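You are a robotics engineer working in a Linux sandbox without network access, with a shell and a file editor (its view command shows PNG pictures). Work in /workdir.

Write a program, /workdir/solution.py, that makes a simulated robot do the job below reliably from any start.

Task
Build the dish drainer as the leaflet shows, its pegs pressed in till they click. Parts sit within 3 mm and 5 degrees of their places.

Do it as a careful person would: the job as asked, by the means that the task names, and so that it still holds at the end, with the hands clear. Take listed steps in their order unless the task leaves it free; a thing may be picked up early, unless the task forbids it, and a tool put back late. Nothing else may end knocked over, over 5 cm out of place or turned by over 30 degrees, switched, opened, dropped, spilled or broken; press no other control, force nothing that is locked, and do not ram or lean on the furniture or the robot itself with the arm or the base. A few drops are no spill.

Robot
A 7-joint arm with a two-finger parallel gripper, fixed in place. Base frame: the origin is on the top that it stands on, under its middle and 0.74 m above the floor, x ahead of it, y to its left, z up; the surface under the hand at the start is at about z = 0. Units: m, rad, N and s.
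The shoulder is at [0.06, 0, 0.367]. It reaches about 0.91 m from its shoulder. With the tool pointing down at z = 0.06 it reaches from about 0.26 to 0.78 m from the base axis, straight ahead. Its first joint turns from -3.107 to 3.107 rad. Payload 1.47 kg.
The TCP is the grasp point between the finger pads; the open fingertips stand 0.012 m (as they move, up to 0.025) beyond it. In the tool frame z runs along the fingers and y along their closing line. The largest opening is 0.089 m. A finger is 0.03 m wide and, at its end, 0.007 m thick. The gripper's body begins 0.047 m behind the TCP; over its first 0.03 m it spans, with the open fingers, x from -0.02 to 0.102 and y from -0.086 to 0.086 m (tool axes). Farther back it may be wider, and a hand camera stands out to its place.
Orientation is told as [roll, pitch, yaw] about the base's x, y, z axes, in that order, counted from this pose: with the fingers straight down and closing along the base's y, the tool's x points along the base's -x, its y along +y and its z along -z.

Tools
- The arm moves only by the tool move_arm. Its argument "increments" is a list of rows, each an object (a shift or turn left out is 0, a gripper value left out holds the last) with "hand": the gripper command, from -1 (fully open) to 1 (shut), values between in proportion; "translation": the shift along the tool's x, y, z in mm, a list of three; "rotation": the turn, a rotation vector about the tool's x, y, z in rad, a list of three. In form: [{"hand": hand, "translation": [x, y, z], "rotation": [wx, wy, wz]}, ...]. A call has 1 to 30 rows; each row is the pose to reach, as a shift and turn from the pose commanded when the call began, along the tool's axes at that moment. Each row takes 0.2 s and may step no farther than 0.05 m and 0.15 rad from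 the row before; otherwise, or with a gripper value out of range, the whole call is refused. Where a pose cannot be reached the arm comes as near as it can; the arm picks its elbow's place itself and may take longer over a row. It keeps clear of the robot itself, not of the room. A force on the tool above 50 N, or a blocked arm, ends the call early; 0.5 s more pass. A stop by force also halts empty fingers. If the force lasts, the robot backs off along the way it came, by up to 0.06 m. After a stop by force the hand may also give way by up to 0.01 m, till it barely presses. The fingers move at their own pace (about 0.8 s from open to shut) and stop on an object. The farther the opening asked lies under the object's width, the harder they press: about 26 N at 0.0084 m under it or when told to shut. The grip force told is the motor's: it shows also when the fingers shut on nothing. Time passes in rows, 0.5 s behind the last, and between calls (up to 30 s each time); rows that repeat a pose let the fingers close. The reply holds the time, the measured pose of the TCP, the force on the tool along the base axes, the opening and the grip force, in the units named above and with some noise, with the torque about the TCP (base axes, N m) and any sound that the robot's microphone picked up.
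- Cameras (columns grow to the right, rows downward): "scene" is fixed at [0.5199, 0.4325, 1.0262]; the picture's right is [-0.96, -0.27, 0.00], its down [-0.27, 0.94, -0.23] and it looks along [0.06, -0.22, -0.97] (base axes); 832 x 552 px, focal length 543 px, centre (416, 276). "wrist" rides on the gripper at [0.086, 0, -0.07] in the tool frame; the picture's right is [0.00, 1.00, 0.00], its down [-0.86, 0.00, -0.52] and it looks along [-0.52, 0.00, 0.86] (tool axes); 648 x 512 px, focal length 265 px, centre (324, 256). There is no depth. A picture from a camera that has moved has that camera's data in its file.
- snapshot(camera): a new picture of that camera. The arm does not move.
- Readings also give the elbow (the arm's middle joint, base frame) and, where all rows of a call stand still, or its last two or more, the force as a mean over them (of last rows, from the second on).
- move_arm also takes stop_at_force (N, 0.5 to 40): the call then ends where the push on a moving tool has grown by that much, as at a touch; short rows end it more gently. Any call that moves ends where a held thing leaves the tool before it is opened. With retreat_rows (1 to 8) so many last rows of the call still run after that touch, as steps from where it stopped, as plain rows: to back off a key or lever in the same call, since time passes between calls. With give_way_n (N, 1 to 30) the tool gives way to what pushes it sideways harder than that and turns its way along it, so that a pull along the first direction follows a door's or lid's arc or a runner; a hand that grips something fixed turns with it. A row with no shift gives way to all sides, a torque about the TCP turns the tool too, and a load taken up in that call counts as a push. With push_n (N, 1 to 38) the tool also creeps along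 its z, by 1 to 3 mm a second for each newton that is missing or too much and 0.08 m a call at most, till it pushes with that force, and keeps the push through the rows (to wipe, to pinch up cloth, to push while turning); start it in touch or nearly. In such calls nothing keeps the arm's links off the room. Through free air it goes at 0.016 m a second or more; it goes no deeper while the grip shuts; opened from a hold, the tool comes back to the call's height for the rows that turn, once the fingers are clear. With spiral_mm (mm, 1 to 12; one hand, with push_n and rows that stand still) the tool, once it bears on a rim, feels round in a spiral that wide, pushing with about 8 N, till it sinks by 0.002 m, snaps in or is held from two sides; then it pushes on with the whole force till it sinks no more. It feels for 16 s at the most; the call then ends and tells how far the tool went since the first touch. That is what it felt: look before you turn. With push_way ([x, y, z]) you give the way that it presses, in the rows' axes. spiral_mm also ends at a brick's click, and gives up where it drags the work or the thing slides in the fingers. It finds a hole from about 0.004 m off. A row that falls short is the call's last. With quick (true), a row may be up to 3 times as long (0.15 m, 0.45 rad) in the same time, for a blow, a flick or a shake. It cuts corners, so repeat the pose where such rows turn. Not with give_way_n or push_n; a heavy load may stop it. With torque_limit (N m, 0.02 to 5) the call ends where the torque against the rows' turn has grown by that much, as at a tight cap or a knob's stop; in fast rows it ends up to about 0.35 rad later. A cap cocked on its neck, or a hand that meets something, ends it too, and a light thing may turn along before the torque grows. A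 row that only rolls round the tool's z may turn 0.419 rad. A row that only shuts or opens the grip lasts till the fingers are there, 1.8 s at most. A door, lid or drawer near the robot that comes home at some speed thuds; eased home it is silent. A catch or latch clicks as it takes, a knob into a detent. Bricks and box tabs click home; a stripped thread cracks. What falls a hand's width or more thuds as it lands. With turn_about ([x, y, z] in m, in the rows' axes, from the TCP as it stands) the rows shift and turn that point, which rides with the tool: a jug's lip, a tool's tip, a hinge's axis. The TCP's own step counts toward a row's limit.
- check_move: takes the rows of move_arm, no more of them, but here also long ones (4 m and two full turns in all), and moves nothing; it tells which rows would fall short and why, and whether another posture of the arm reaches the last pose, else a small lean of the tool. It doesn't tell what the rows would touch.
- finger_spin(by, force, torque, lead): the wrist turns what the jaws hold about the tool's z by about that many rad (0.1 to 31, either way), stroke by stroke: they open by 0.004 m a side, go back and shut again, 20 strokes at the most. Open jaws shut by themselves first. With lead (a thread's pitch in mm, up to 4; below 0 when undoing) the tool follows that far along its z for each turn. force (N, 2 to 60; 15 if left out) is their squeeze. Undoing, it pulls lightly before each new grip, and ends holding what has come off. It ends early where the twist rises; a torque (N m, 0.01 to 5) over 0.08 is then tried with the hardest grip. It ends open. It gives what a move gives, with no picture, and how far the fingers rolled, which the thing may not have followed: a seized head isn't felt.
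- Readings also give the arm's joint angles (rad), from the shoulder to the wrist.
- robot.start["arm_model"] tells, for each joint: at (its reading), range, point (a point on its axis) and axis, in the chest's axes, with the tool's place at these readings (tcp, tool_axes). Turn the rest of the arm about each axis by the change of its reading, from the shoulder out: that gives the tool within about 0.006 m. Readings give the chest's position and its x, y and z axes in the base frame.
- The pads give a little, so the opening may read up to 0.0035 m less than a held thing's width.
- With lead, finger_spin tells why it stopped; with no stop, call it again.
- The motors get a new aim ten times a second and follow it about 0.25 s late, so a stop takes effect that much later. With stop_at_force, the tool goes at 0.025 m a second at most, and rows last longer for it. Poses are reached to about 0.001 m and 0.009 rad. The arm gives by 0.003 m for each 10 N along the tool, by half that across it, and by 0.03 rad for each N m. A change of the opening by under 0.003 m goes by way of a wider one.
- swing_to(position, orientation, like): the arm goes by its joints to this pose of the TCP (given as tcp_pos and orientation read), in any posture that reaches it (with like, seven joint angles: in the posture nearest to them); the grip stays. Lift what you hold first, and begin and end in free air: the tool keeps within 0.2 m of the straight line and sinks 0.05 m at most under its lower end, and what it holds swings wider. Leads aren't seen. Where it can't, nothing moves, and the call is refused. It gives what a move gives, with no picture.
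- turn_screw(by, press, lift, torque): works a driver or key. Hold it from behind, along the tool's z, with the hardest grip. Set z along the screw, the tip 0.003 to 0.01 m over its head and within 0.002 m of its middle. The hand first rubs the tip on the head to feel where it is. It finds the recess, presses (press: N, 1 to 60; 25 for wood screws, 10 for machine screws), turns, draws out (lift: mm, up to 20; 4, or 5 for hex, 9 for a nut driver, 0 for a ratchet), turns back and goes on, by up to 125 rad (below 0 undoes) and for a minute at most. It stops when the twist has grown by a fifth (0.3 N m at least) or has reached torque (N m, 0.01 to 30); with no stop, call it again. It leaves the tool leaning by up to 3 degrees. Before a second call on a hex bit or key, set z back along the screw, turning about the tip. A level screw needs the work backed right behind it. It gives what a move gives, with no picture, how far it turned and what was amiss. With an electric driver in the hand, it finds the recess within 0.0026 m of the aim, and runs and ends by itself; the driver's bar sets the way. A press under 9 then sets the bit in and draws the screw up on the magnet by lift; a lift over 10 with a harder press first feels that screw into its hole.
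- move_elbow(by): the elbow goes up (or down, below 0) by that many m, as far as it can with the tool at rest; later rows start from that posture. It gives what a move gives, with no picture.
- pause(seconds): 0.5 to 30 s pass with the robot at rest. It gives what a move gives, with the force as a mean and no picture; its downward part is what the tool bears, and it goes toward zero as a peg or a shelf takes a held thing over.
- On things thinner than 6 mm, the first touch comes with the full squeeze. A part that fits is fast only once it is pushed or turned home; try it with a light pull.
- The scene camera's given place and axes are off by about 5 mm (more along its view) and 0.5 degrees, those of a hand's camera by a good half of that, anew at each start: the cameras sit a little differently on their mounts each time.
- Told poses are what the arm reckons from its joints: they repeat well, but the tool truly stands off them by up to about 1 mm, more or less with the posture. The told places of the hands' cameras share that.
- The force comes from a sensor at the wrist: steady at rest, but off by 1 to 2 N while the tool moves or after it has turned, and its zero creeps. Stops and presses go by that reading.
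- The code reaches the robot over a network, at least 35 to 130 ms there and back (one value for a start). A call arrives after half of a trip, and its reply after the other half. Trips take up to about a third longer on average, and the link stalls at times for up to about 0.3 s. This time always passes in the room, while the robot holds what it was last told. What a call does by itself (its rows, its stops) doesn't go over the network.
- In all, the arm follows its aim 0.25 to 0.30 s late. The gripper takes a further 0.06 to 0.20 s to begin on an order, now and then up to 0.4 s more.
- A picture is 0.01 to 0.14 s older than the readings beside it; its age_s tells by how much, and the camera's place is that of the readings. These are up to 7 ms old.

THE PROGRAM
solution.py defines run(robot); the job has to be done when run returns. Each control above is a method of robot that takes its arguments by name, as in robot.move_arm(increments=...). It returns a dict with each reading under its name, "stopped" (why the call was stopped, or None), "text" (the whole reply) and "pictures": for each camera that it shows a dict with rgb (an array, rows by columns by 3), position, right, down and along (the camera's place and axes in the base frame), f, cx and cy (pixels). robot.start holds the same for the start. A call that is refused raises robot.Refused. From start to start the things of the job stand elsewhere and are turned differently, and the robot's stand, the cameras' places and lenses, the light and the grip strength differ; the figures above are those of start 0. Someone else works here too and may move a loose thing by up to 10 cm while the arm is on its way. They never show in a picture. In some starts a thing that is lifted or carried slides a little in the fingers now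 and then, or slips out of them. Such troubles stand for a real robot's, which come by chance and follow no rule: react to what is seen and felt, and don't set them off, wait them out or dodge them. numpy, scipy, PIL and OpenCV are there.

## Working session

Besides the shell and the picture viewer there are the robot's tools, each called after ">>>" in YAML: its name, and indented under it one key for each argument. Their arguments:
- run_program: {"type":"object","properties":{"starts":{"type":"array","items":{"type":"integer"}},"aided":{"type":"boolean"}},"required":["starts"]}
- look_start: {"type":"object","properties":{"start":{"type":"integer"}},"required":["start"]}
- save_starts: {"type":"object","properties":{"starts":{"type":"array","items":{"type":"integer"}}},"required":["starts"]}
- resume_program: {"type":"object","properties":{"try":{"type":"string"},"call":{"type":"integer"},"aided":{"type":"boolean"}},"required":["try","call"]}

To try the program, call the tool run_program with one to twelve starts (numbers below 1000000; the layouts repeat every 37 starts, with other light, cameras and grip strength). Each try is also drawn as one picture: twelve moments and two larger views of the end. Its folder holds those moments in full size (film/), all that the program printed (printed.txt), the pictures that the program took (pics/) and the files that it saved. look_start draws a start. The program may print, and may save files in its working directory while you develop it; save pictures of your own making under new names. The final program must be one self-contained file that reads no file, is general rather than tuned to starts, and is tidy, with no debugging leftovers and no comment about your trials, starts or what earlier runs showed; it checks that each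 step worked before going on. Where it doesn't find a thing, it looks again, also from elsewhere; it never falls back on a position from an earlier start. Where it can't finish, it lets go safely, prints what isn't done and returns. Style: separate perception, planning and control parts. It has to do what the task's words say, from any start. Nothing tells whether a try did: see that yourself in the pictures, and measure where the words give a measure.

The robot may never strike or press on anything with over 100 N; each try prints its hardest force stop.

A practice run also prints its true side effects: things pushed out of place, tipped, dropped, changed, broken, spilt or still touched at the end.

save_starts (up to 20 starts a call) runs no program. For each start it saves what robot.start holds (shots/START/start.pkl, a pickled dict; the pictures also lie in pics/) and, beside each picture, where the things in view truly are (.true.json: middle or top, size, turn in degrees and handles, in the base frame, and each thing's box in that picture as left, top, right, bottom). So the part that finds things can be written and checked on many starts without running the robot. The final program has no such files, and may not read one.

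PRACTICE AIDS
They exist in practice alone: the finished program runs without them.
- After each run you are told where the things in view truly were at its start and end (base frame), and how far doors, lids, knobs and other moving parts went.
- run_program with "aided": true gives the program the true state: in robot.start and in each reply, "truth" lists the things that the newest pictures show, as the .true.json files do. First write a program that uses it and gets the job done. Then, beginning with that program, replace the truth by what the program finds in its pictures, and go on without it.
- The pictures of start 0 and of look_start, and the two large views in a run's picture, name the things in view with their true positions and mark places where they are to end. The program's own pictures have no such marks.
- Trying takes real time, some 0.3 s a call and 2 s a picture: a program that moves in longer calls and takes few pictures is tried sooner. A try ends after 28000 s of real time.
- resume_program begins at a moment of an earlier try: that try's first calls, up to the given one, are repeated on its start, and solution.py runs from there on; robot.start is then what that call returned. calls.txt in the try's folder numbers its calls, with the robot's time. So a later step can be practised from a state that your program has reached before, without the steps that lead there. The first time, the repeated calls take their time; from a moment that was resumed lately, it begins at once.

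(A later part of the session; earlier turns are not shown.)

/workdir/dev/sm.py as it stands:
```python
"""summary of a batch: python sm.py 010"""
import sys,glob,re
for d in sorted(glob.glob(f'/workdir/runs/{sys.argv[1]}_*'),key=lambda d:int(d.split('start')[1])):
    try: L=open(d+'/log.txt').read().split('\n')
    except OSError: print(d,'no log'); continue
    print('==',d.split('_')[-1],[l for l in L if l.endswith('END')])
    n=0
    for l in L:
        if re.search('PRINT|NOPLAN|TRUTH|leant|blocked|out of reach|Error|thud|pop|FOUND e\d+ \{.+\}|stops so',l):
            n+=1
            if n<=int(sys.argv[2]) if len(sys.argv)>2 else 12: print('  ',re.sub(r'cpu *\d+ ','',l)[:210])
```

>>> run_program:
  starts: [0,1,2,3,5,6,7,8,12,22,24,27]
  aided: true

```text
start 0: the program ran to its end; ended at 421 s after 297 calls; force stops 0; side effects: none; picture: runs/010_start0/film.png
truly, at the start (base frame, m): slotted rail middle [0.33, 0.13, 0.022], turned -90.0 degrees; slotted rail middle [0.272, 0.13, 0.022], turned -90.0 degrees; plate fin middle [0.87, 0.145, 0.048], turned -180.0 degrees; plate fin middle [0.836, 0.145, 0.048], turned -180.0 degrees; plate fin middle [0.802, 0.145, 0.048], turned -180.0 degrees; plate fin middle [0.768, 0.145, 0.048], turned -180.0 degrees; plate fin middle [0.734, 0.145, 0.048], turned -180.0 degrees; cutlery pot middle [0.198, 0.105, 0.056], turned -180.0 degrees; cup peg middle [0.43, 0.282, 0.054], turned -180.0 degrees; cup peg middle [0.372, 0.282, 0.054], turned -180.0 degrees; cup peg middle [0.314, 0.282, 0.054], turned -180.0 degrees; cup peg middle [0.256, 0.282, 0.054], turned -180.0 degrees; cup peg middle [0.198, 0.282, 0.054], turned -180.0 degrees; drainer base middle [0.53, 0.13, 0.024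], turned -180.0 degrees; grey work board middle [0.53, 0.165, 0.016], turned -180.0 degrees; dish drainer leaflet middle [0.487, -0.188, 0.133], turned 167.0 degrees
truly, at the end (base frame, m): slotted rail middle [0.57, 0.059, 0.037], turned 180.0 degrees; slotted rail middle [0.57, 0.139, 0.037], turned 0.0 degrees; plate fin middle [0.638, 0.099, 0.066], turned -180.0 degrees; plate fin middle [0.604, 0.099, 0.066], turned -180.0 degrees; plate fin middle [0.57, 0.099, 0.066], turned 180.0 degrees; plate fin middle [0.536, 0.099, 0.066], turned 180.0 degrees; plate fin middle [0.502, 0.099, 0.066], turned -180.0 degrees; cutlery pot middle [0.421, 0.091, 0.071], turned 129.0 degrees; cup peg middle [0.647, 0.204, 0.069], turned 165.0 degrees; cup peg middle [0.588, 0.204, 0.069], turned 150.0 degrees; cup peg middle [0.53, 0.204, 0.069], turned 156.0 degrees; cup peg middle [0.473, 0.204, 0.069], turned 151.0 degrees; cup peg middle [0.415, 0.204, 0.069], turned 151.0 degrees; drainer base middle [0.53, 0.13, 0.024], turned -180.0 degrees; grey work board middle [0.53, 0.165, 0.016], turned -180.0 degrees; dish drainer leaflet middle [0.487, -0.188, 0.133], turned 167.0 degrees

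start 1: the program ran to its end; ended at 487 s after 318 calls; force stops 0; side effects: none; picture: runs/010_start1/film.png
truly, at the start (base frame, m): slotted rail middle [0.33, 0.08, 0.022], turned -90.0 degrees; slotted rail middle [0.272, 0.08, 0.022], turned -90.0 degrees; plate fin middle [0.87, 0.095, 0.048], turned -180.0 degrees; plate fin middle [0.836, 0.095, 0.048], turned -180.0 degrees; plate fin middle [0.802, 0.095, 0.048], turned -180.0 degrees; plate fin middle [0.768, 0.095, 0.048], turned -180.0 degrees; plate fin middle [0.734, 0.095, 0.048], turned -180.0 degrees; cutlery pot middle [0.198, 0.055, 0.056], turned -180.0 degrees; cup peg middle [0.43, 0.232, 0.054], turned -180.0 degrees; cup peg middle [0.372, 0.232, 0.054], turned -180.0 degrees; cup peg middle [0.314, 0.232, 0.054], turned -180.0 degrees; cup peg middle [0.256, 0.232, 0.054], turned -180.0 degrees; cup peg middle [0.198, 0.232, 0.054], turned -180.0 degrees
truly, at the end (base frame, m): slotted rail middle [0.57, 0.005, 0.037], turned -179.0 degrees; slotted rail middle [0.569, 0.085, 0.037], turned 1.0 degrees; plate fin middle [0.638, 0.045, 0.066], turned -179.0 degrees; plate fin middle [0.603, 0.046, 0.066], turned -179.0 degrees; plate fin middle [0.569, 0.045, 0.066], turned -179.0 degrees; plate fin middle [0.535, 0.045, 0.066], turned -179.0 degrees; plate fin middle [0.502, 0.044, 0.066], turned -179.0 degrees; cutlery pot middle [0.42, 0.034, 0.071], turned 123.0 degrees; cup peg middle [0.644, 0.151, 0.069], turned 165.0 degrees; cup peg middle [0.586, 0.151, 0.069], turned 166.0 degrees; cup peg middle [0.528, 0.15, 0.069], turned 152.0 degrees; cup peg middle [0.471, 0.149, 0.069], turned 152.0 degrees; cup peg middle [0.414, 0.149, 0.069],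 turned 138.0 degrees; drainer base middle [0.529, 0.076, 0.024], turned -179.0 degrees; grey work board middle [0.529, 0.112, 0.016], turned -180.0 degrees; dish drainer leaflet middle [0.418, -0.243, 0.133], turned -177.0 degrees

start 2: the program ran to its end; ended at 473 s after 341 calls; force stops 0; side effects: none; picture: runs/010_start2/film.png
truly, at the start (base frame, m): slotted rail middle [0.33, -0.02, 0.022], turned -90.0 degrees; slotted rail middle [0.494, 0.187, 0.014], turned 177.0 degrees; plate fin middle [0.87, -0.005, 0.048], turned -180.0 degrees; plate fin middle [0.836, -0.005, 0.048], turned -180.0 degrees; plate fin middle [0.802, -0.005, 0.048], turned -180.0 degrees; plate fin middle [0.768, -0.005, 0.048], turned -180.0 degrees; plate fin middle [0.734, -0.005, 0.048], turned -180.0 degrees; cutlery pot middle [0.269, -0.094, 0.056], turned 66.0 degrees; cup peg middle [0.43, 0.132, 0.054], turned -180.0 degrees; cup peg middle [0.372, 0.132, 0.054], turned -180.0 degrees; cup peg middle [0.314, 0.132, 0.054], turned -180.0 degrees; cup peg middle [0.256, 0.132, 0.054], turned -180.0 degrees; cup peg middle [0.198, 0.132, 0.054], turned -180.0 degrees; drainer base middle [0.53, -0.02, 0.024], turned -180.0 degrees; grey work board middle [0.53, 0.015, 0.016], turned -180.0 degrees
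truly, at the end (base frame, m): slotted rail middle [0.57, -0.092, 0.037], turned 0.0 degrees; slotted rail middle [0.571, -0.011, 0.037], turned 180.0 degrees; plate fin middle [0.638, -0.052, 0.066], turned 180.0 degrees; plate fin middle [0.605, -0.052, 0.066], turned 180.0 degrees; plate fin middle [0.57, -0.051, 0.066], turned 180.0 degrees; plate fin middle [0.536, -0.051, 0.066], turned 180.0 degrees; plate fin middle [0.502, -0.051, 0.066], turned 180.0 degrees; cutlery pot middle [0.42, -0.059, 0.071], turned 35.0 degrees; cup peg middle [0.646, 0.054, 0.069], turned 166.0 degrees; cup peg middle [0.588, 0.054, 0.069], turned 149.0 degrees; cup peg middle [0.53, 0.054, 0.069], turned 149.0 degrees; cup peg middle [0.473, 0.054, 0.069], turned 150.0 degrees; cup peg middle [0.415, 0.054, 0.069], turned 151.0 degrees; drainer base middle [0.53, -0.02, 0.024], turned 180.0 degrees; grey work board middle [0.53, 0.015, 0.016], turned -180.0 degrees; dish drainer leaflet middle [0.514, -0.286, 0.133], turned 175.0 degrees

start 3: the program ran to its end; ended at 478 s after 327 calls; force stops 0; side effects: none; picture: runs/010_start3/film.png
truly, at the start (base frame, m): slotted rail middle [0.33, 0.03, 0.022], turned -90.0 degrees; slotted rail middle [0.272, 0.03, 0.022], turned -90.0 degrees; plate fin middle [0.87, 0.045, 0.048], turned -180.0 degrees; plate fin middle [0.836, 0.045, 0.048], turned -180.0 degrees; plate fin middle [0.802, 0.045, 0.048], turned -180.0 degrees; plate fin middle [0.768, 0.045, 0.048], turned -180.0 degrees; plate fin middle [0.734, 0.045, 0.048], turned -180.0 degrees; cutlery pot middle [0.198, 0.005, 0.056], turned -180.0 degrees; cup peg middle [0.43, 0.182, 0.054], turned -180.0 degrees; cup peg middle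 [0.372, 0.182, 0.054], turned -180.0 degrees; cup peg middle [0.314, 0.182, 0.054], turned -180.0 degrees; cup peg middle [0.256, 0.182, 0.054], turned -180.0 degrees; cup peg middle [0.198, 0.182, 0.054], turned -180.0 degrees; drainer base middle [0.53, 0.03, 0.024], turned -180.0 degrees; grey work board middle [0.53, 0.065, 0.016], turned -180.0 degrees; dish drainer leaflet middle [0.542, -0.231, 0.133], turned 172.0 degrees
truly, at the end (base frame, m): slotted rail middle [0.567, -0.042, 0.037], turned 180.0 degrees; slotted rail middle [0.567, 0.038, 0.037], turned 0.0 degrees; plate fin middle [0.635, -0.003, 0.066], turned 180.0 degrees; plate fin middle [0.601, -0.003, 0.066], turned 180.0 degrees; plate fin middle [0.567, -0.002, 0.066], turned 180.0 degrees; plate fin middle [0.533, -0.002, 0.066], turned 180.0 degrees; plate fin middle [0.499, -0.002, 0.066], turned 180.0 degrees; cutlery pot middle [0.417, -0.011, 0.071], turned 135.0 degrees; cup peg middle [0.643, 0.103, 0.069], turned 165.0 degrees; cup peg middle [0.585, 0.103, 0.069], turned 164.0 degrees; cup peg middle [0.527, 0.104, 0.069], turned 164.0 degrees; cup peg middle [0.469, 0.104, 0.069], turned 149.0 degrees; cup peg middle [0.413, 0.104, 0.069], turned 150.0 degrees; drainer base middle [0.527, 0.029, 0.024], turned 180.0 degrees; grey work board middle [0.527, 0.064, 0.016], turned 180.0 degrees; dish drainer leaflet middle [0.542, -0.231, 0.133], turned 172.0 degrees

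start 5: the program ran to its end; ended at 715 s after 440 calls; force stops 0; side effects: none; picture: runs/010_start5/film.png
truly, at the start (base frame, m): slotted rail middle [0.33, 0.03, 0.022], turned -90.0 degrees; slotted rail middle [0.272, 0.03, 0.022], turned -90.0 degrees; plate fin middle [0.87, 0.045, 0.048], turned -180.0 degrees; plate fin middle [0.836, 0.045, 0.048], turned -180.0 degrees; plate fin middle [0.802, 0.045, 0.048], turned -180.0 degrees; plate fin middle [0.768, 0.045, 0.048], turned -180.0 degrees; plate fin middle [0.734, 0.045, 0.048], turned -180.0 degrees; cutlery pot middle [0.198, 0.005, 0.056], turned -180.0 degrees; cup peg middle [0.43, 0.182, 0.054], turned -180.0 degrees; cup peg middle [0.372, 0.182, 0.054], turned -180.0 degrees; cup peg middle [0.314, 0.182, 0.054], turned -180.0 degrees; cup peg middle [0.256, 0.182, 0.054], turned -180.0 degrees; cup peg middle [0.198, 0.182, 0.054], turned -180.0 degrees; dish drainer leaflet middle [0.528, -0.273, 0.133], turned 179.0 degrees; drainer base middle [0.53, 0.03, 0.024], turned -180.0 degrees; grey work board middle [0.53, 0.065, 0.016], turned -180.0 degrees
truly, at the end (base frame, m): slotted rail middle [0.56, -0.044, 0.037], turned 179.0 degrees; slotted rail middle [0.561, 0.037, 0.037], turned -1.0 degrees; plate fin middle [0.628, -0.003, 0.066], turned 179.0 degrees; plate fin middle [0.594, -0.003, 0.066], turned 179.0 degrees; plate fin middle [0.56, -0.003, 0.066], turned 179.0 degrees; plate fin middle [0.527, -0.002, 0.066], turned 179.0 degrees; plate fin middle [0.493, -0.001, 0.066], turned 179.0 degrees; cutlery pot middle [0.411, -0.009, 0.071], turned 134.0 degrees; cup peg middle [0.406, 0.105, 0.069], turned -178.0 degrees; cup peg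 middle [0.639, 0.102, 0.069], turned 163.0 degrees; cup peg middle [0.581, 0.103, 0.069], turned 162.0 degrees; cup peg middle [0.522, 0.104, 0.069], turned 149.0 degrees; cup peg middle [0.464, 0.104, 0.069], turned 144.0 degrees; drainer base middle [0.521, 0.029, 0.024], turned 179.0 degrees; grey work board middle [0.523, 0.064, 0.016], turned 180.0 degrees; dish drainer leaflet middle [0.528, -0.273, 0.133], turned 179.0 degrees

start 6: the program ran to its end; ended at 1463 s after 723 calls; force stops 0; side effects: none; picture: runs/010_start6/film.png
truly, at the start (base frame, m): slotted rail middle [0.33, 0.08, 0.022], turned -90.0 degrees; slotted rail middle [0.278, -0.021, 0.022], turned -87.0 degrees; plate fin middle [0.87, 0.095, 0.048], turned -180.0 degrees; plate fin middle [0.836, 0.095, 0.048], turned -180.0 degrees; plate fin middle [0.802, 0.095, 0.048], turned -180.0 degrees; plate fin middle [0.768, 0.095, 0.048], turned -180.0 degrees; plate fin middle [0.734, 0.095, 0.048], turned -180.0 degrees; cutlery pot middle [0.198, 0.055, 0.056], turned -180.0 degrees; cup peg middle [0.43, 0.232, 0.054], turned -180.0 degrees; cup peg middle [0.372, 0.232, 0.054], turned -180.0 degrees; cup peg middle [0.314, 0.232, 0.054], turned -180.0 degrees; cup peg middle [0.256, 0.232, 0.054], turned -180.0 degrees; cup peg middle [0.198, 0.232, 0.054], turned -180.0 degrees
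truly, at the end (base frame, m): slotted rail middle [0.55, 0.003, 0.037], turned 180.0 degrees; slotted rail middle [0.551, 0.084, 0.037], turned 0.0 degrees; plate fin middle [0.548, 0.049, 0.054], turned -21.0 degrees; plate fin middle [0.467, 0.034, 0.053], turned 180.0 degrees; plate fin middle [0.714, 0.042, 0.041], turned -1.0 degrees; plate fin middle [0.676, 0.042, 0.037], turned -1.0 degrees; plate fin middle [0.451, 0.037, 0.052], turned 0.0 degrees; cup peg middle [0.647, 0.149, 0.069], turned 163.0 degrees; cup peg middle [0.588, 0.149, 0.069], turned 149.0 degrees; cup peg middle [0.531, 0.151, 0.069], turned 149.0 degrees; cup peg middle [0.473, 0.151, 0.069], turned 149.0 degrees; cup peg middle [0.414, 0.151, 0.069], turned 149.0 degrees; drainer base middle [0.51, 0.076, 0.024], turned 180.0 degrees; grey work board middle [0.511, 0.111, 0.016], turned 180.0 degrees; dish drainer leaflet middle [0.611, -0.171, 0.133], turned 178.0 degrees

start 7: the program ran to its end; ended at 967 s after 534 calls; force stops 0; side effects: none; picture: runs/010_start7/film.png
truly, at the start (base frame, m): slotted rail middle [0.33, 0.03, 0.022], turned -90.0 degrees; slotted rail middle [0.282, -0.03, 0.022], turned -91.0 degrees; plate fin middle [0.87, 0.045, 0.048], turned 180.0 degrees; plate fin middle [0.836, 0.045, 0.048], turned 180.0 degrees; plate fin middle [0.802, 0.045, 0.048], turned 180.0 degrees; plate fin middle [0.768, 0.045, 0.048], turned 180.0 degrees; plate fin middle [0.734, 0.045, 0.048], turned 180.0 degrees; cutlery pot middle [0.22, -0.105, 0.053], turned -2.0 degrees; cup peg middle [0.43, 0.182, 0.054], turned 180.0 degrees; cup peg middle [0.372, 0.182, 0.054], turned 180.0 degrees; cup peg middle [0.314, 0.182, 0.054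], turned 180.0 degrees; cup peg middle [0.256, 0.182, 0.054], turned 180.0 degrees; cup peg middle [0.198, 0.182, 0.054], turned 180.0 degrees; drainer base middle [0.53, 0.03, 0.024], turned 180.0 degrees; grey work board middle [0.53, 0.065, 0.016], turned 180.0 degrees; dish drainer leaflet middle [0.531, -0.272, 0.133], turned 177.0 degrees
truly, at the end (base frame, m): slotted rail middle [0.562, -0.043, 0.037], turned 180.0 degrees; slotted rail middle [0.562, 0.038, 0.037], turned 0.0 degrees; plate fin middle [0.63, -0.004, 0.066], turned 180.0 degrees; plate fin middle [0.596, -0.003, 0.066], turned 180.0 degrees; plate fin middle [0.562, -0.004, 0.066], turned 180.0 degrees; plate fin middle [0.528, -0.002, 0.066], turned 180.0 degrees; plate fin middle [0.494, -0.002, 0.066], turned 180.0 degrees; cutlery pot middle [0.411, -0.011, 0.071], turned -11.0 degrees; cup peg middle [0.639, 0.103, 0.069], turned 164.0 degrees; cup peg middle [0.581, 0.104, 0.069], turned 162.0 degrees; cup peg middle [0.408, 0.104, 0.07], turned 161.0 degrees; cup peg middle [0.523, 0.103, 0.069], turned 150.0 degrees; cup peg middle [0.464, 0.104, 0.069], turned 135.0 degrees; drainer base middle [0.522, 0.029, 0.024], turned 180.0 degrees; grey work board middle [0.522, 0.064, 0.016], turned 180.0 degrees; dish drainer leaflet middle [0.531, -0.272, 0.133], turned 177.0 degrees

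start 8: the program ran to its end; ended at 484 s after 332 calls; force stops 0; side effects: none; picture: runs/010_start8/film.png
truly, at the start (base frame, m): slotted rail middle [0.33, 0.08, 0.022], turned -90.0 degrees; slotted rail middle [0.272, 0.08, 0.022], turned -90.0 degrees; plate fin middle [0.87, 0.095, 0.048], turned -180.0 degrees; plate fin middle [0.836, 0.095, 0.048], turned -180.0 degrees; plate fin middle [0.802, 0.095, 0.048], turned -180.0 degrees; plate fin middle [0.768, 0.095, 0.048], turned -180.0 degrees; plate fin middle [0.734, 0.095, 0.048], turned -180.0 degrees; cutlery pot middle [0.198, 0.055, 0.056], turned -180.0 degrees; cup peg middle [0.43, 0.232, 0.054], turned -180.0 degrees; cup peg middle [0.372, 0.232, 0.054], turned -180.0 degrees; cup peg middle [0.314, 0.232, 0.054], turned -180.0 degrees; cup peg middle [0.256, 0.232, 0.054], turned -180.0 degrees; cup peg middle [0.198, 0.232, 0.054], turned -180.0 degrees; grey work board middle [0.53, 0.115, 0.016], turned -180.0 degrees; drainer base middle [0.53, 0.08, 0.024], turned -180.0 degrees
truly, at the end (base frame, m): slotted rail middle [0.57, 0.008, 0.037], turned -180.0 degrees; slotted rail middle [0.57, 0.089, 0.037], turned 0.0 degrees; plate fin middle [0.638, 0.048, 0.066], turned -180.0 degrees; plate fin middle [0.604, 0.049, 0.066], turned 180.0 degrees; plate fin middle [0.57, 0.049, 0.066], turned 180.0 degrees; plate fin middle [0.536, 0.048, 0.066], turned 180.0 degrees; plate fin middle [0.502, 0.049, 0.066], turned 180.0 degrees; cutlery pot middle [0.421, 0.04, 0.071], turned 104.0 degrees; cup peg middle [0.647, 0.154, 0.069], turned 165.0 degrees; cup peg middle [0.589, 0.154, 0.069], turned 165.0 degrees; cup peg middle [0.53, 0.154, 0.069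], turned 150.0 degrees; cup peg middle [0.472, 0.154, 0.069], turned 150.0 degrees; cup peg middle [0.415, 0.154, 0.069], turned 151.0 degrees; drainer base middle [0.53, 0.08, 0.024], turned 180.0 degrees; grey work board middle [0.53, 0.115, 0.016], turned -180.0 degrees; dish drainer leaflet middle [0.628, -0.221, 0.133], turned 169.0 degrees

start 12: the program ran to its end; ended at 1427 s after 739 calls; force stops 0; side effects: none; picture: runs/010_start12/film.png
truly, at the start (base frame, m): slotted rail middle [0.33, -0.02, 0.022], turned -90.0 degrees; slotted rail middle [0.272, -0.02, 0.022], turned -90.0 degrees; plate fin middle [0.87, -0.005, 0.048], turned -180.0 degrees; plate fin middle [0.836, -0.005, 0.048], turned -180.0 degrees; plate fin middle [0.802, -0.005, 0.048], turned -180.0 degrees; plate fin middle [0.768, -0.005, 0.048], turned -180.0 degrees; plate fin middle [0.734, -0.005, 0.048], turned -180.0 degrees; cutlery pot middle [0.198, -0.045, 0.056], turned -180.0 degrees; cup peg middle [0.43, 0.132, 0.054], turned -180.0 degrees; cup peg middle [0.372, 0.132, 0.054], turned -180.0 degrees; cup peg middle [0.314, 0.132, 0.054], turned -180.0 degrees; cup peg middle [0.256, 0.132, 0.054], turned -180.0 degrees; cup peg middle [0.198, 0.132, 0.054], turned -180.0 degrees; grey work board middle [0.53, 0.015, 0.016], turned -180.0 degrees; drainer base middle [0.53, -0.02, 0.024], turned -180.0 degrees
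truly, at the end (base frame, m): slotted rail middle [0.607, -0.116, 0.037], turned 2.0 degrees; slotted rail middle [0.605, -0.015, 0.037], turned 3.0 degrees; plate fin middle [0.721, -0.046, 0.032], turned -180.0 degrees; plate fin middle [0.64, -0.056, 0.066], turned -179.0 degrees; plate fin middle [0.606, -0.062, 0.066], turned -179.0 degrees; plate fin middle [0.555, -0.059, 0.082], turned -176.0 degrees; plate fin middle [0.515, -0.06, 0.066], turned -177.0 degrees; cutlery pot middle [0.342, -0.069, 0.037], turned 90.0 degrees; cup peg middle [0.659, 0.053, 0.069], turned 176.0 degrees; cup peg middle [0.601, 0.051, 0.069], turned 171.0 degrees; cup peg middle [0.543, 0.048, 0.069], turned 173.0 degrees; cup peg middle [0.484, 0.045, 0.069], turned -163.0 degrees; cup peg middle [0.427, 0.042, 0.069], turned 95.0 degrees; drainer base middle [0.566, -0.026, 0.024], turned -177.0 degrees; grey work board middle [0.564, 0.009, 0.016], turned -178.0 degrees; dish drainer leaflet middle [0.595, -0.306, 0.133], turned -172.0 degrees

start 22: the program ran to its end; ended at 571 s after 405 calls; force stops 0; side effects: none; picture: runs/010_start22/film.png
truly, at the start (base frame, m): slotted rail middle [0.33, 0.13, 0.022], turned -90.0 degrees; slotted rail middle [0.275, 0.146, 0.022], turned 92.0 degrees; plate fin middle [0.87, 0.145, 0.048], turned -180.0 degrees; plate fin middle [0.836, 0.145, 0.048], turned -180.0 degrees; plate fin middle [0.802, 0.145, 0.048], turned -180.0 degrees; plate fin middle [0.768, 0.145, 0.048], turned -180.0 degrees; plate fin middle [0.734, 0.145, 0.048], turned -180.0 degrees; cutlery pot middle [0.198, 0.105, 0.056], turned -180.0 degrees; cup peg middle [0.43, 0.282, 0.054], turned -180.0 degrees; cup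 peg middle [0.372, 0.282, 0.054], turned -180.0 degrees; cup peg middle [0.314, 0.282, 0.054], turned -180.0 degrees; cup peg middle [0.256, 0.282, 0.054], turned -180.0 degrees; cup peg middle [0.198, 0.282, 0.054], turned -180.0 degrees; dish drainer leaflet middle [0.438, -0.158, 0.133], turned -172.0 degrees; drainer base middle [0.53, 0.13, 0.024], turned -180.0 degrees; grey work board middle [0.53, 0.165, 0.016], turned -180.0 degrees
truly, at the end (base frame, m): slotted rail middle [0.57, 0.058, 0.037], turned 180.0 degrees; slotted rail middle [0.57, 0.139, 0.037], turned -180.0 degrees; plate fin middle [0.934, 0.145, 0.008], turned -180.0 degrees; plate fin middle [0.604, 0.099, 0.066], turned 180.0 degrees; plate fin middle [0.57, 0.099, 0.066], turned 180.0 degrees; plate fin middle [0.536, 0.099, 0.066], turned 180.0 degrees; plate fin middle [0.502, 0.099, 0.066], turned 180.0 degrees; cutlery pot middle [0.421, 0.091, 0.071], turned 135.0 degrees; cup peg middle [0.647, 0.204, 0.069], turned 164.0 degrees; cup peg middle [0.589, 0.204, 0.069], turned 150.0 degrees; cup peg middle [0.531, 0.204, 0.069], turned 164.0 degrees; cup peg middle [0.473, 0.204, 0.069], turned 151.0 degrees; cup peg middle [0.415, 0.204, 0.069], turned 151.0 degrees; drainer base middle [0.53, 0.13, 0.024], turned 180.0 degrees; grey work board middle [0.53, 0.165, 0.016], turned -180.0 degrees; dish drainer leaflet middle [0.438, -0.158, 0.133], turned -172.0 degrees

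start 24: the program ran to its end; ended at 876 s after 491 calls; force stops 0; side effects: none; picture: runs/010_start24/film.png
truly, at the start (base frame, m): slotted rail middle [0.343, -0.084, 0.022], turned 89.0 degrees; slotted rail middle [0.272, -0.02, 0.022], turned -90.0 degrees; plate fin middle [0.87, -0.005, 0.048], turned -180.0 degrees; plate fin middle [0.836, -0.005, 0.048], turned -180.0 degrees; plate fin middle [0.802, -0.005, 0.048], turned -180.0 degrees; plate fin middle [0.768, -0.005, 0.048], turned -180.0 degrees; plate fin middle [0.734, -0.005, 0.048], turned -180.0 degrees; cutlery pot middle [0.225, 0.197, 0.052], turned -87.0 degrees; cup peg middle [0.43, 0.132, 0.054], turned -180.0 degrees; cup peg middle [0.372, 0.132, 0.054], turned -180.0 degrees; cup peg middle [0.314, 0.132, 0.054], turned -180.0 degrees; cup peg middle [0.256, 0.132, 0.054], turned -180.0 degrees; cup peg middle [0.198, 0.132, 0.054], turned -180.0 degrees; grey work board middle [0.53, 0.015, 0.016], turned -180.0 degrees; drainer base middle [0.53, -0.02, 0.024], turned -180.0 degrees
truly, at the end (base frame, m): slotted rail middle [0.564, -0.011, 0.037], turned 180.0 degrees; slotted rail middle [0.564, -0.092, 0.037], turned 0.0 degrees; plate fin middle [0.598, -0.051, 0.066], turned 180.0 degrees; plate fin middle [0.632, -0.052, 0.066], turned -180.0 degrees; plate fin middle [0.564, -0.051, 0.066], turned 180.0 degrees; plate fin middle [0.53, -0.051, 0.066], turned 180.0 degrees; plate fin middle [0.496, -0.051, 0.066], turned 180.0 degrees; cutlery pot middle [0.415, -0.06, 0.071], turned -162.0 degrees; cup peg middle [0.641, 0.054, 0.069], turned 166.0 degrees; cup peg middle [0.583, 0.054, 0.069], turned 150.0 degrees; cup peg middle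 [0.525, 0.055, 0.069], turned 150.0 degrees; cup peg middle [0.467, 0.054, 0.069], turned 164.0 degrees; cup peg middle [0.409, 0.055, 0.069], turned 150.0 degrees; drainer base middle [0.524, -0.02, 0.024], turned -180.0 degrees; grey work board middle [0.524, 0.015, 0.016], turned -180.0 degrees; dish drainer leaflet middle [0.431, -0.34, 0.133], turned -174.0 degrees

start 27: the program ran to its end; ended at 489 s after 327 calls; force stops 0; side effects: none; picture: runs/010_start27/film.png
truly, at the start (base frame, m): slotted rail middle [0.33, 0.08, 0.022], turned -90.0 degrees; slotted rail middle [0.255, 0.078, 0.022], turned -90.0 degrees; plate fin middle [0.87, 0.095, 0.048], turned -180.0 degrees; plate fin middle [0.836, 0.095, 0.048], turned -180.0 degrees; plate fin middle [0.802, 0.095, 0.048], turned -180.0 degrees; plate fin middle [0.768, 0.095, 0.048], turned -180.0 degrees; plate fin middle [0.734, 0.095, 0.048], turned -180.0 degrees; cutlery pot middle [0.198, 0.055, 0.056], turned -180.0 degrees; cup peg middle [0.43, 0.232, 0.054], turned -180.0 degrees; cup peg middle [0.372, 0.232, 0.054], turned -180.0 degrees; cup peg middle [0.314, 0.232, 0.054], turned -180.0 degrees; cup peg middle [0.256, 0.232, 0.054], turned -180.0 degrees; cup peg middle [0.198, 0.232, 0.054], turned -180.0 degrees; dish drainer leaflet middle [0.43, -0.23, 0.133], turned -169.0 degrees; drainer base middle [0.53, 0.08, 0.024], turned -180.0 degrees; grey work board middle [0.53, 0.115, 0.016], turned -180.0 degrees
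truly, at the end (base frame, m): slotted rail middle [0.569, 0.008, 0.037], turned 180.0 degrees; slotted rail middle [0.569, 0.088, 0.037], turned 0.0 degrees; plate fin middle [0.637, 0.048, 0.066], turned -180.0 degrees; plate fin middle [0.603, 0.048, 0.066], turned -180.0 degrees; plate fin middle [0.569, 0.048, 0.066], turned -180.0 degrees; plate fin middle [0.535, 0.048, 0.066], turned -180.0 degrees; plate fin middle [0.501, 0.048, 0.066], turned -180.0 degrees; cutlery pot middle [0.419, 0.039, 0.071], turned 105.0 degrees; cup peg middle [0.646, 0.153, 0.069], turned 165.0 degrees; cup peg middle [0.588, 0.153, 0.069], turned 164.0 degrees; cup peg middle [0.53, 0.154, 0.069], turned 150.0 degrees; cup peg middle [0.472, 0.153, 0.069], turned 150.0 degrees; cup peg middle [0.414, 0.154, 0.069], turned 150.0 degrees; drainer base middle [0.529, 0.079, 0.024], turned 180.0 degrees; grey work board middle [0.53, 0.115, 0.016], turned 180.0 degrees; dish drainer leaflet middle [0.43, -0.23, 0.133], turned -169.0 degrees
```

```bash
cd /workdir/dev; python3 sm.py 010 7 2>/dev/null | cut -c1-170
```

```text
== start0 ['420.6 c297 cpu 45 END']
   253.6 c174 PRINT pegs: the arm fell short of its aim
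   356.8 c248 PRINT pegs: the arm fell short of its aim
== start1 ['486.7 c318 cpu 47 END']
   162.1 c113    . move_ 6 {'stop_at_force': 10} [0.8269, 0.0948, 0.0999] F [0.0, -0.1, 0.0] w 0.0221 0.0 q3 0.021 out of reach, approached as far as the arm can: row 4 (
   162.1 c113 PRINT fins: the fingers were held up on their way to the fin
   321.7 c196 PRINT pots: the pot doesn't go in
   329.3 c202 TRUTH elsewhere cutlery pot [0.42, 0.034, 0.071] 123.0 0
== start2 ['472.8 c341 cpu 55 END']
    31.2 c24 FOUND e0 {'rail': 1, 'peg': 1}
   201.6 c138 PRINT fins: the arm fell short of its aim
   236.2 c165 TRUTH elsewhere cutlery pot [0.215, -0.051, 0.056] 65.0 0
   236.2 c165 PRINT pots: the pot is not where it was
   243.4 c170 TRUTH elsewhere cutlery pot [0.196, -0.035, 0.056] 65.0 0
   390.6 c277 PRINT pegs: the arm fell short of its aim
   443.8 c318 PRINT pegs: the peg is not seated
== start3 ['477.7 c327 cpu 58 END']
   183.1 c121 PRINT fins: the arm fell short of its aim
   192.3 c127 TRUTH elsewhere plate fin [0.6, -0.003, 0.066] -180.0 0
   212.8 c145 FOUND e24 {'fin': 1}
   233.0 c153 PRINT fins: it slipped out of the fingers
   240.8 c158 TRUTH elsewhere plate fin [0.866, 0.041, 0.048] 180.0 0
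   337.8 c224 PRINT pegs: the arm fell short of its aim
== start5 ['714.4 c440 cpu 66 END']
    32.6 c24 FOUND e0 {'peg': 1}
    87.5 c39 PRINT rails: the arm fell short of its aim
   257.6 c141 PRINT fins: the arm fell short of its aim
   297.8 c169 TRUTH elsewhere cup peg [0.191, 0.182, 0.054] 180.0 0
   327.7 c190 PRINT fins: it slipped out of the fingers
   335.6 c195 TRUTH elsewhere plate fin [0.862, 0.043, 0.048] 180.0 0
   369.1 c217 TRUTH elsewhere cup peg [0.365, 0.182, 0.054] 180.0 0
== start6 ['1463.3 c723 cpu613 END']
    29.2 c24 FOUND e0 {'peg': 1}
   172.3 c119    . move_ 6 {'stop_at_force': 35} [0.8263, 0.0951, 0.0906] F [-1.0, 1.2, -0.1] w 0.0071 25.2 q3 -0.511 out of reach, approached as far as the arm can: row 
   231.2 c137 PRINT fins: the fin doesn't go in
   240.8 c143 TRUTH elsewhere slotted rail [0.55, 0.003, 0.037] 179.0 0
   240.8 c143 TRUTH elsewhere slotted rail [0.55, 0.084, 0.037] 0.0 0
   240.8 c143 TRUTH elsewhere plate fin [0.85, 0.088, 0.048] 179.0 0
   240.8 c143 TRUTH elsewhere plate fin [0.55, 0.043, 0.066] 179.0 0
== start7 ['967.1 c534 cpu299 END']
   177.3 c117 PRINT fins: the arm fell short of its aim
   187.6 c123 TRUTH elsewhere plate fin [0.862, 0.043, 0.048] 180.0 0
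   187.6 c123 TRUTH elsewhere cup peg [0.248, 0.182, 0.054] 180.0 0
   209.0 c141 FOUND e24 {'rail': 1, 'fin': 1}
   209.0 c141 FOUND e25 {'rail': 1}
   209.0 c141 NOPLAN e26 rail [562.5, -42.4, 22.2] [0.0, -0.1, -0.1]
   209.0 c141 NOPLAN e27 rail [562.5, -42.4, 22.2] [0.0, -0.1, -0.1]
== start8 ['483.8 c332 cpu 51 END']
   154.2 c101 PRINT fins: it slipped out of the fingers
   161.8 c106 TRUTH elsewhere plate fin [0.813, 0.095, 0.063] 180.0 0
   311.0 c210 PRINT pegs: the arm fell short of its aim
   365.1 c247 PRINT pegs: the arm fell short of its aim
== start12 ['1427.3 c739 cpu552 END']
    72.8 c45 TRUTH elsewhere slotted rail [0.321, -0.018, 0.022] -90.0 0
    72.8 c45 PRINT rails: the rail is not where it was
    80.4 c50 TRUTH elsewhere slotted rail [0.336, -0.018, 0.022] -90.0 0
   118.1 c76 PRINT rails: it slipped out of the fingers
   280.9 c193 PRINT fins: the arm fell short of its aim
   290.9 c199 TRUTH elsewhere slotted rail [0.498, -0.098, 0.037] -1.0 0
   290.9 c199 TRUTH elsewhere slotted rail [0.499, -0.017, 0.037] -1.0 0
== start22 ['571.4 c405 cpu 66 END']
   196.6 c137 PRINT fins: it slipped out of the fingers
   204.0 c142 TRUTH elsewhere plate fin [0.934, 0.145, 0.008] -180.0 83
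   224.9 c160 FOUND e28 {'fin': 1}
   224.9 c160 NOPLAN e30 fin [965.3, 145.5, 3.2] [0.5, -83.4, 0.9]
   224.9 c160 PRINT fins: no fin can be taken
   260.6 c183 NOPLAN e33 fin [965.7, 145.5, 3.3] [0.2, -83.6, 0.8]
   260.6 c183 PRINT fins: no fin can be taken
== start24 ['875.8 c491 cpu262 END']
   116.1 c76 PRINT fins: the fin is not seated
   207.5 c141 PRINT fins: the arm fell short of its aim
   239.8 c165 FOUND e26 {'rail': 2, 'fin': 2}
   239.8 c165 FOUND e27 {'rail': 2}
   239.8 c165 PRINT rails: no rail can be taken
   297.2 c188 FOUND e28 {'rail': 2}
   297.2 c188 FOUND e29 {'rail': 2}
== start27 ['489.3 c327 cpu 49 END']
   109.4 c56 PRINT rails: the arm fell short of its aim
   218.7 c134    . move_ 6 {'stop_at_force': 10} [0.8277, 0.0941, 0.1004] F [0.0, 0.2, 0.2] w 0.022 0.0 q3 -0.002 out of reach, approached as far as the arm can: row 4 (r
   218.7 c134 PRINT fins: the fingers were held up on their way to the fin
   348.6 c226 PRINT pegs: the arm fell short of its aim
```

```bash
cd /workdir/runs; f(){ awk -v a=$2 -v b=$3 '{c=substr($2,2)+0} c>=a&&c<=b' $1/log.txt | sed 's/cpu *[0-9]* *\(\. \)\?//; s/stop_at_force/sf/; s/move_/m/' | cut -c1-${4:-200}; }; declare -f f > /workdir/dev/f.sh; echo; f 010_start0 165 174; echo; f 010_start3 110 121; echo; f 010_start5 34 39; echo; f 010_start6 113 130; echo;  f 010_start22 128 137
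```

```text
238.7 c165 m 2  [0.43, 0.2821, 0.1426] F [0.2, 0.1, 0.3] w 0.0317 0.2 q3 0.037
241.5 c166 m 11 {'sf': 10} [0.4296, 0.2821, 0.092] F [0.3, 0.0, 0.1] w 0.0317 0.1 q3 0.035
242.7 c167 m 1  [0.4297, 0.2821, 0.0922] F [0.2, 0.0, 0.5] w 0.0157 26.0 q3 0.035
244.5 c168 m 6 {'sf': 35} [0.4298, 0.2817, 0.1199] F [0.0, 0.0, -0.3] w 0.0157 25.7 q3 0.035
247.3 c169 m 10  [0.6449, 0.2037, 0.1375] F [-0.1, 0.2, -0.5] w 0.0157 25.4 q3 -0.082
247.3 c170 REFIT e36 measure_in_hand peg 0.76 d [-0.2, -0.2, -0.7] [-0.3, -0.2, 0.0] err [-0.2, 0.5, -1.6] tilt 0.4/0
247.3 c170 base 0.65 [529.0, 130.3, 22.5] [0.0, 0.0, -0.1]
249.6 c171 m 7 {'sf': 8} [0.6465, 0.2042, 0.1118] F [-0.8, -0.9, 7.2] w 0.0157 25.6 q3 -0.072
250.6 c172 m 2 {'sf': 20} [0.6478, 0.2049, 0.1069] F [-0.7, -0.9, 12.7] w 0.0157 25.7 q3 -0.07 heard: snap
250.6 c172 INSERT peg [2.7, 0.8, -1.2] clicked
252.2 c173 m 1  [0.6473, 0.2049, 0.1068] F [0.0, 0.1, 0.0] w 0.028 0.1 q3 -0.07
253.6 c174 m 4  [0.644, 0.2034, 0.1582] F [-0.2, 0.5, -0.6] w 0.028 0.1 q3 -0.073
253.6 c174 PRINT pegs: the arm fell short of its aim

166.0 c110 m 1  [0.5693, 0.0003, 0.1634] F [-0.1, -0.3, -0.4] w 0.0179 0.1 q3 0.023
167.0 c111 swing 0  [0.6182, 0.0003, 0.1629] F [-0.4, 0.1, 0.1] w 0.0179 0.1 q3 0.026
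167.0 c112 base 0.57 [530.2, 30.2, 22.0] [0.0, 0.0, -0.0]
167.0 c112 REFIT e21 check_placed fin 0.73 d [-0.1, -0.1, -0.5] [0.1, -0.3, -0.1] err [0.2, -0.3, -1.7] tilt 0.3/0
167.0 c112 PLAN e22 fin [839.0, 45.0, 47.0] hold [0.0, 0.0, 73.0] depth 21 cant -12 open 22 pick (270, [-1.0, -16.0]) place (270, [0.0, 0.0])
169.5 c113 m 1  [0.6182, 0.0004, 0.163] F [0.0, 0.1, 0.0] w 0.022 0.0 q3 0.026
171.3 c114 swing 0  [0.8227, 0.0464, 0.1631] F [0.1, 0.1, -0.1] w 0.022 0.0 q3 0.024
172.9 c115 m 1  [0.8236, 0.0466, 0.1282] F [0.4, 0.1, -0.1] w 0.022 0.0 q3 0.026
172.9 c116 REFIT e23 take fin 0.77 d [-2.0, -0.7, -0.3] [0.2, 3.6, 0.1] err [0.7, -0.4, -1.2] tilt 0.6/0
175.0 c117 m 2  [0.8274, 0.0451, 0.114] F [0.3, 0.2, -0.3] w 0.022 0.0 q3 0.026
176.9 c118 m 6 {'sf': 10} [0.8314, 0.045, 0.0888] F [0.0, -0.2, 0.0] w 0.022 0.0 q3 0.026
178.2 c119 m 1  [0.8274, 0.0449, 0.0882] F [-4.0, 0.1, 1.2] w 0.0072 28.2 q3 0.028
180.0 c120 m 6 {'sf': 35} [0.8372, 0.0451, 0.1312] F [0.5, -0.3, 5.2] w 0.006 26.8 q3 0.002
183.1 c121 m 12  [0.6001, -0.0022, 0.1275] F [-0.2, -0.1, -0.6] w 0.006 28.1 q3 -0.051
183.1 c121 PRINT fins: the arm fell short of its aim

 63.9 c34 REFIT e4 measure_in_hand rail 0.80 d [0.6, 0.1, -0.1] [-0.1, -0.1, 0.1] err [0.1, -0.2, -0.6] tilt 0.2/0
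 63.9 c34 base 0.67 [530.3, 30.1, 22.6] [0.0, 0.0, 0.1]
 65.2 c35 m 1  [0.5701, -0.0404, 0.0694] F [0.2, -0.2, -0.7] w 0.022 20.9 q3 -0.307
 66.7 c36 m 4 {'sf': 8} [0.5707, -0.0411, 0.0631] F [0.9, -1.1, 0.4] w 0.022 20.6 q3 -0.298 stopped in row 4: FORCE
 85.0 c37 m 8 {'push_n': 10, 'spiral_mm': 4} [0.5662, -0.0427, 0.0501] F [0.4, -3.2, 9.6] w 0.022 20.7 q3 -0.265 the tool went since the first touch: [-0.0037, -0.0015, -0.0035]
 85.0 c37 INSERT rail [-3.7, -1.7, -3.4] 
 86.4 c38 m 1  [0.5661, -0.0428, 0.05] F [0.3, 0.1, 0.0] w 0.0346 0.1 q3 -0.264
 87.5 c39 m 2  [0.5621, -0.0394, 0.083] F [0.0, 0.0, 0.4] w 0.0346 0.1 q3 -0.304
 87.5 c39 PRINT rails: the arm fell short of its aim

165.7 c113 swing 0  [0.8227, 0.0973, 0.1614] F [-0.2, -0.3, -0.1] w 0.0221 0.1 q3 -0.016
166.5 c114 m 1  [0.8237, 0.0967, 0.1322] F [0.0, -0.3, 0.9] w 0.0221 0.1 q3 -0.019
166.5 c115 REFIT e23 take fin 0.66 d [-2.7, -0.1, -0.7] [1.2, 3.0, 0.2] err [-0.7, -0.0, 0.3] tilt 0.5/0
167.8 c116 m 2  [0.8238, 0.0943, 0.112] F [-0.4, -0.5, -0.9] w 0.0221 0.0 q3 0.01
170.2 c117 m 5 {'sf': 10} [0.8294, 0.0955, 0.0909] F [0.4, -0.2, -0.3] w 0.0221 0.0 q3 -0.513
171.5 c118 m 1  [0.8264, 0.0953, 0.0904] F [0.0, 1.4, -0.1] w 0.0071 25.5 q3 -0.513
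172.3 c119 m 6 {'sf': 35} [0.8263, 0.0951, 0.0906] F [-1.0, 1.2, -0.1] w 0.0071 25.2 q3 -0.511 out of reach, approached as far as the arm can: row 1 (row 1: the arm is stretched; short by 0.005 m and 
175.9 c120 m 14  [0.6073, 0.0478, 0.1354] F [-0.6, 0.0, -0.3] w 0.0061 25.2 q3 -0.478
175.9 c121 REFIT e24 measure_in_hand fin 0.55 d [-0.1, 0.0, -0.7] [-0.0, -0.3, -0.1] err [0.0, -0.7, -0.8] tilt 1.4/1
175.9 c121 base 0.07 [529.7, 78.9, 22.0] [0.0, 0.0, 0.2]
176.9 c122 m 1  [0.6058, 0.0482, 0.1329] F [0.2, 0.1, 5.9] w 0.0061 25.1 q3 -0.473
177.7 c123 m 1  [0.6061, 0.0485, 0.1329] F [0.1, -1.0, 11.7] w 0.0061 25.3 q3 -0.473
179.0 c124 m 6 {'sf': 8} [0.6069, 0.046, 0.1305] F [-0.2, 0.0, -0.9] w 0.0061 24.6 q3 -0.464 stopped in row 3: FORCE
190.5 c125 m 8 {'push_n': 10, 'spiral_mm': 4} [0.6063, 0.0421, 0.1249] F [-0.4, 0.3, 0.3] w 0.0061 25.1 q3 -0.466 the tool went since the first touch: [-0.0025, -0.0039, -0.005] stopped in row 8: it s
190.5 c125 INSERT fin [2.4, -8.2, 16.0] 
192.1 c126 m 5 {'sf': 35} [0.6067, 0.0419, 0.1492] F [0.0, 0.3, -0.5] w 0.0061 24.6 q3 -0.485
193.7 c127 m 5  [0.6039, 0.0482, 0.1389] F [-0.2, 0.4, -0.9] w 0.0061 25.5 q3 -0.447
193.7 c128 REFIT e25 measure_in_hand fin 0.58 d [0.1, -0.1, -0.0] [0.0, 0.0, -0.1] err [0.6, -1.4, -2.3] tilt 0.1/4
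193.7 c128 base 0.06 [529.6, 78.3, 22.7] [0.0, 0.0, 0.2]
195.5 c129 m 7 {'sf': 8} [0.605, 0.0482, 0.1304] F [0.0, -0.6, 1.3] w 0.0061 24.3 q3 -0.433 stopped in row 5: FORCE
212.7 c130 m 8 {'push_n': 10, 'spiral_mm': 4} [0.6058, 0.0483, 0.1299] F [-1.5, 0.1, 8.7] w 0.0061 24.8 q3 -0.387 the tool went since the first touch: [0.0008, 0.0, -0.0006]
212.7 c130 INSERT fin [2.1, 0.7, 20.2] 

182.9 c128 base 0.66 [530.3, 129.3, 21.7] [0.0, 0.0, -0.0]
182.9 c128 REFIT e25 check_placed fin 0.81 d [-0.9, -0.3, 0.3] [0.2, -0.3, -0.3] err [-0.3, -0.8, -0.9] tilt 0.4/0
182.9 c128 PLAN e26 fin [871.0, 144.0, 47.0] hold [0.0, 0.0, 79.0] depth 15 cant -29 open 26 pick (270, [-0.0, -29.0]) place (270, [0.0, 0.0])
186.1 c129 m 1  [0.6553, 0.0986, 0.1638] F [0.2, 0.0, 0.1] w 0.026 0.1 q3 0.024
187.6 c130 swing 0  [0.8464, 0.1447, 0.1642] F [-0.3, 0.3, -0.5] w 0.026 0.0 q3 -0.049
188.6 c131 m 2  [0.8463, 0.1459, 0.122] F [0.3, 0.1, 0.5] w 0.026 0.0 q3 -0.059
188.6 c132 REFIT e27 take fin 0.74 d [0.3, -0.4, -0.1] [0.1, -0.1, 0.1] err [0.9, -0.9, -0.9] tilt 0.3/0
189.8 c133 m 2  [0.8514, 0.1435, 0.111] F [0.2, -0.2, -0.5] w 0.026 0.1 q3 -0.044
191.4 c134 m 5 {'sf': 10} [0.8623, 0.1438, 0.094] F [-0.1, 0.1, 0.2] w 0.026 0.2 q3 -0.044
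192.6 c135 m 1  [0.8605, 0.1439, 0.0939] F [-4.9, -0.7, 2.3] w 0.0129 27.3 q3 -0.044
194.5 c136 m 6 {'sf': 35} [0.8622, 0.1442, 0.1219] F [0.2, 0.5, -0.6] w 0.0059 25.9 q3 -0.042
196.6 c137 m 13  [0.796, 0.1315, 0.1571] F [0.3, 0.4, 0.5] w 0.0 21.6 q3 0.002 stopped in row 7: the held thing left the tool
196.6 c137 PRINT fins: it slipped out of the fingers
```

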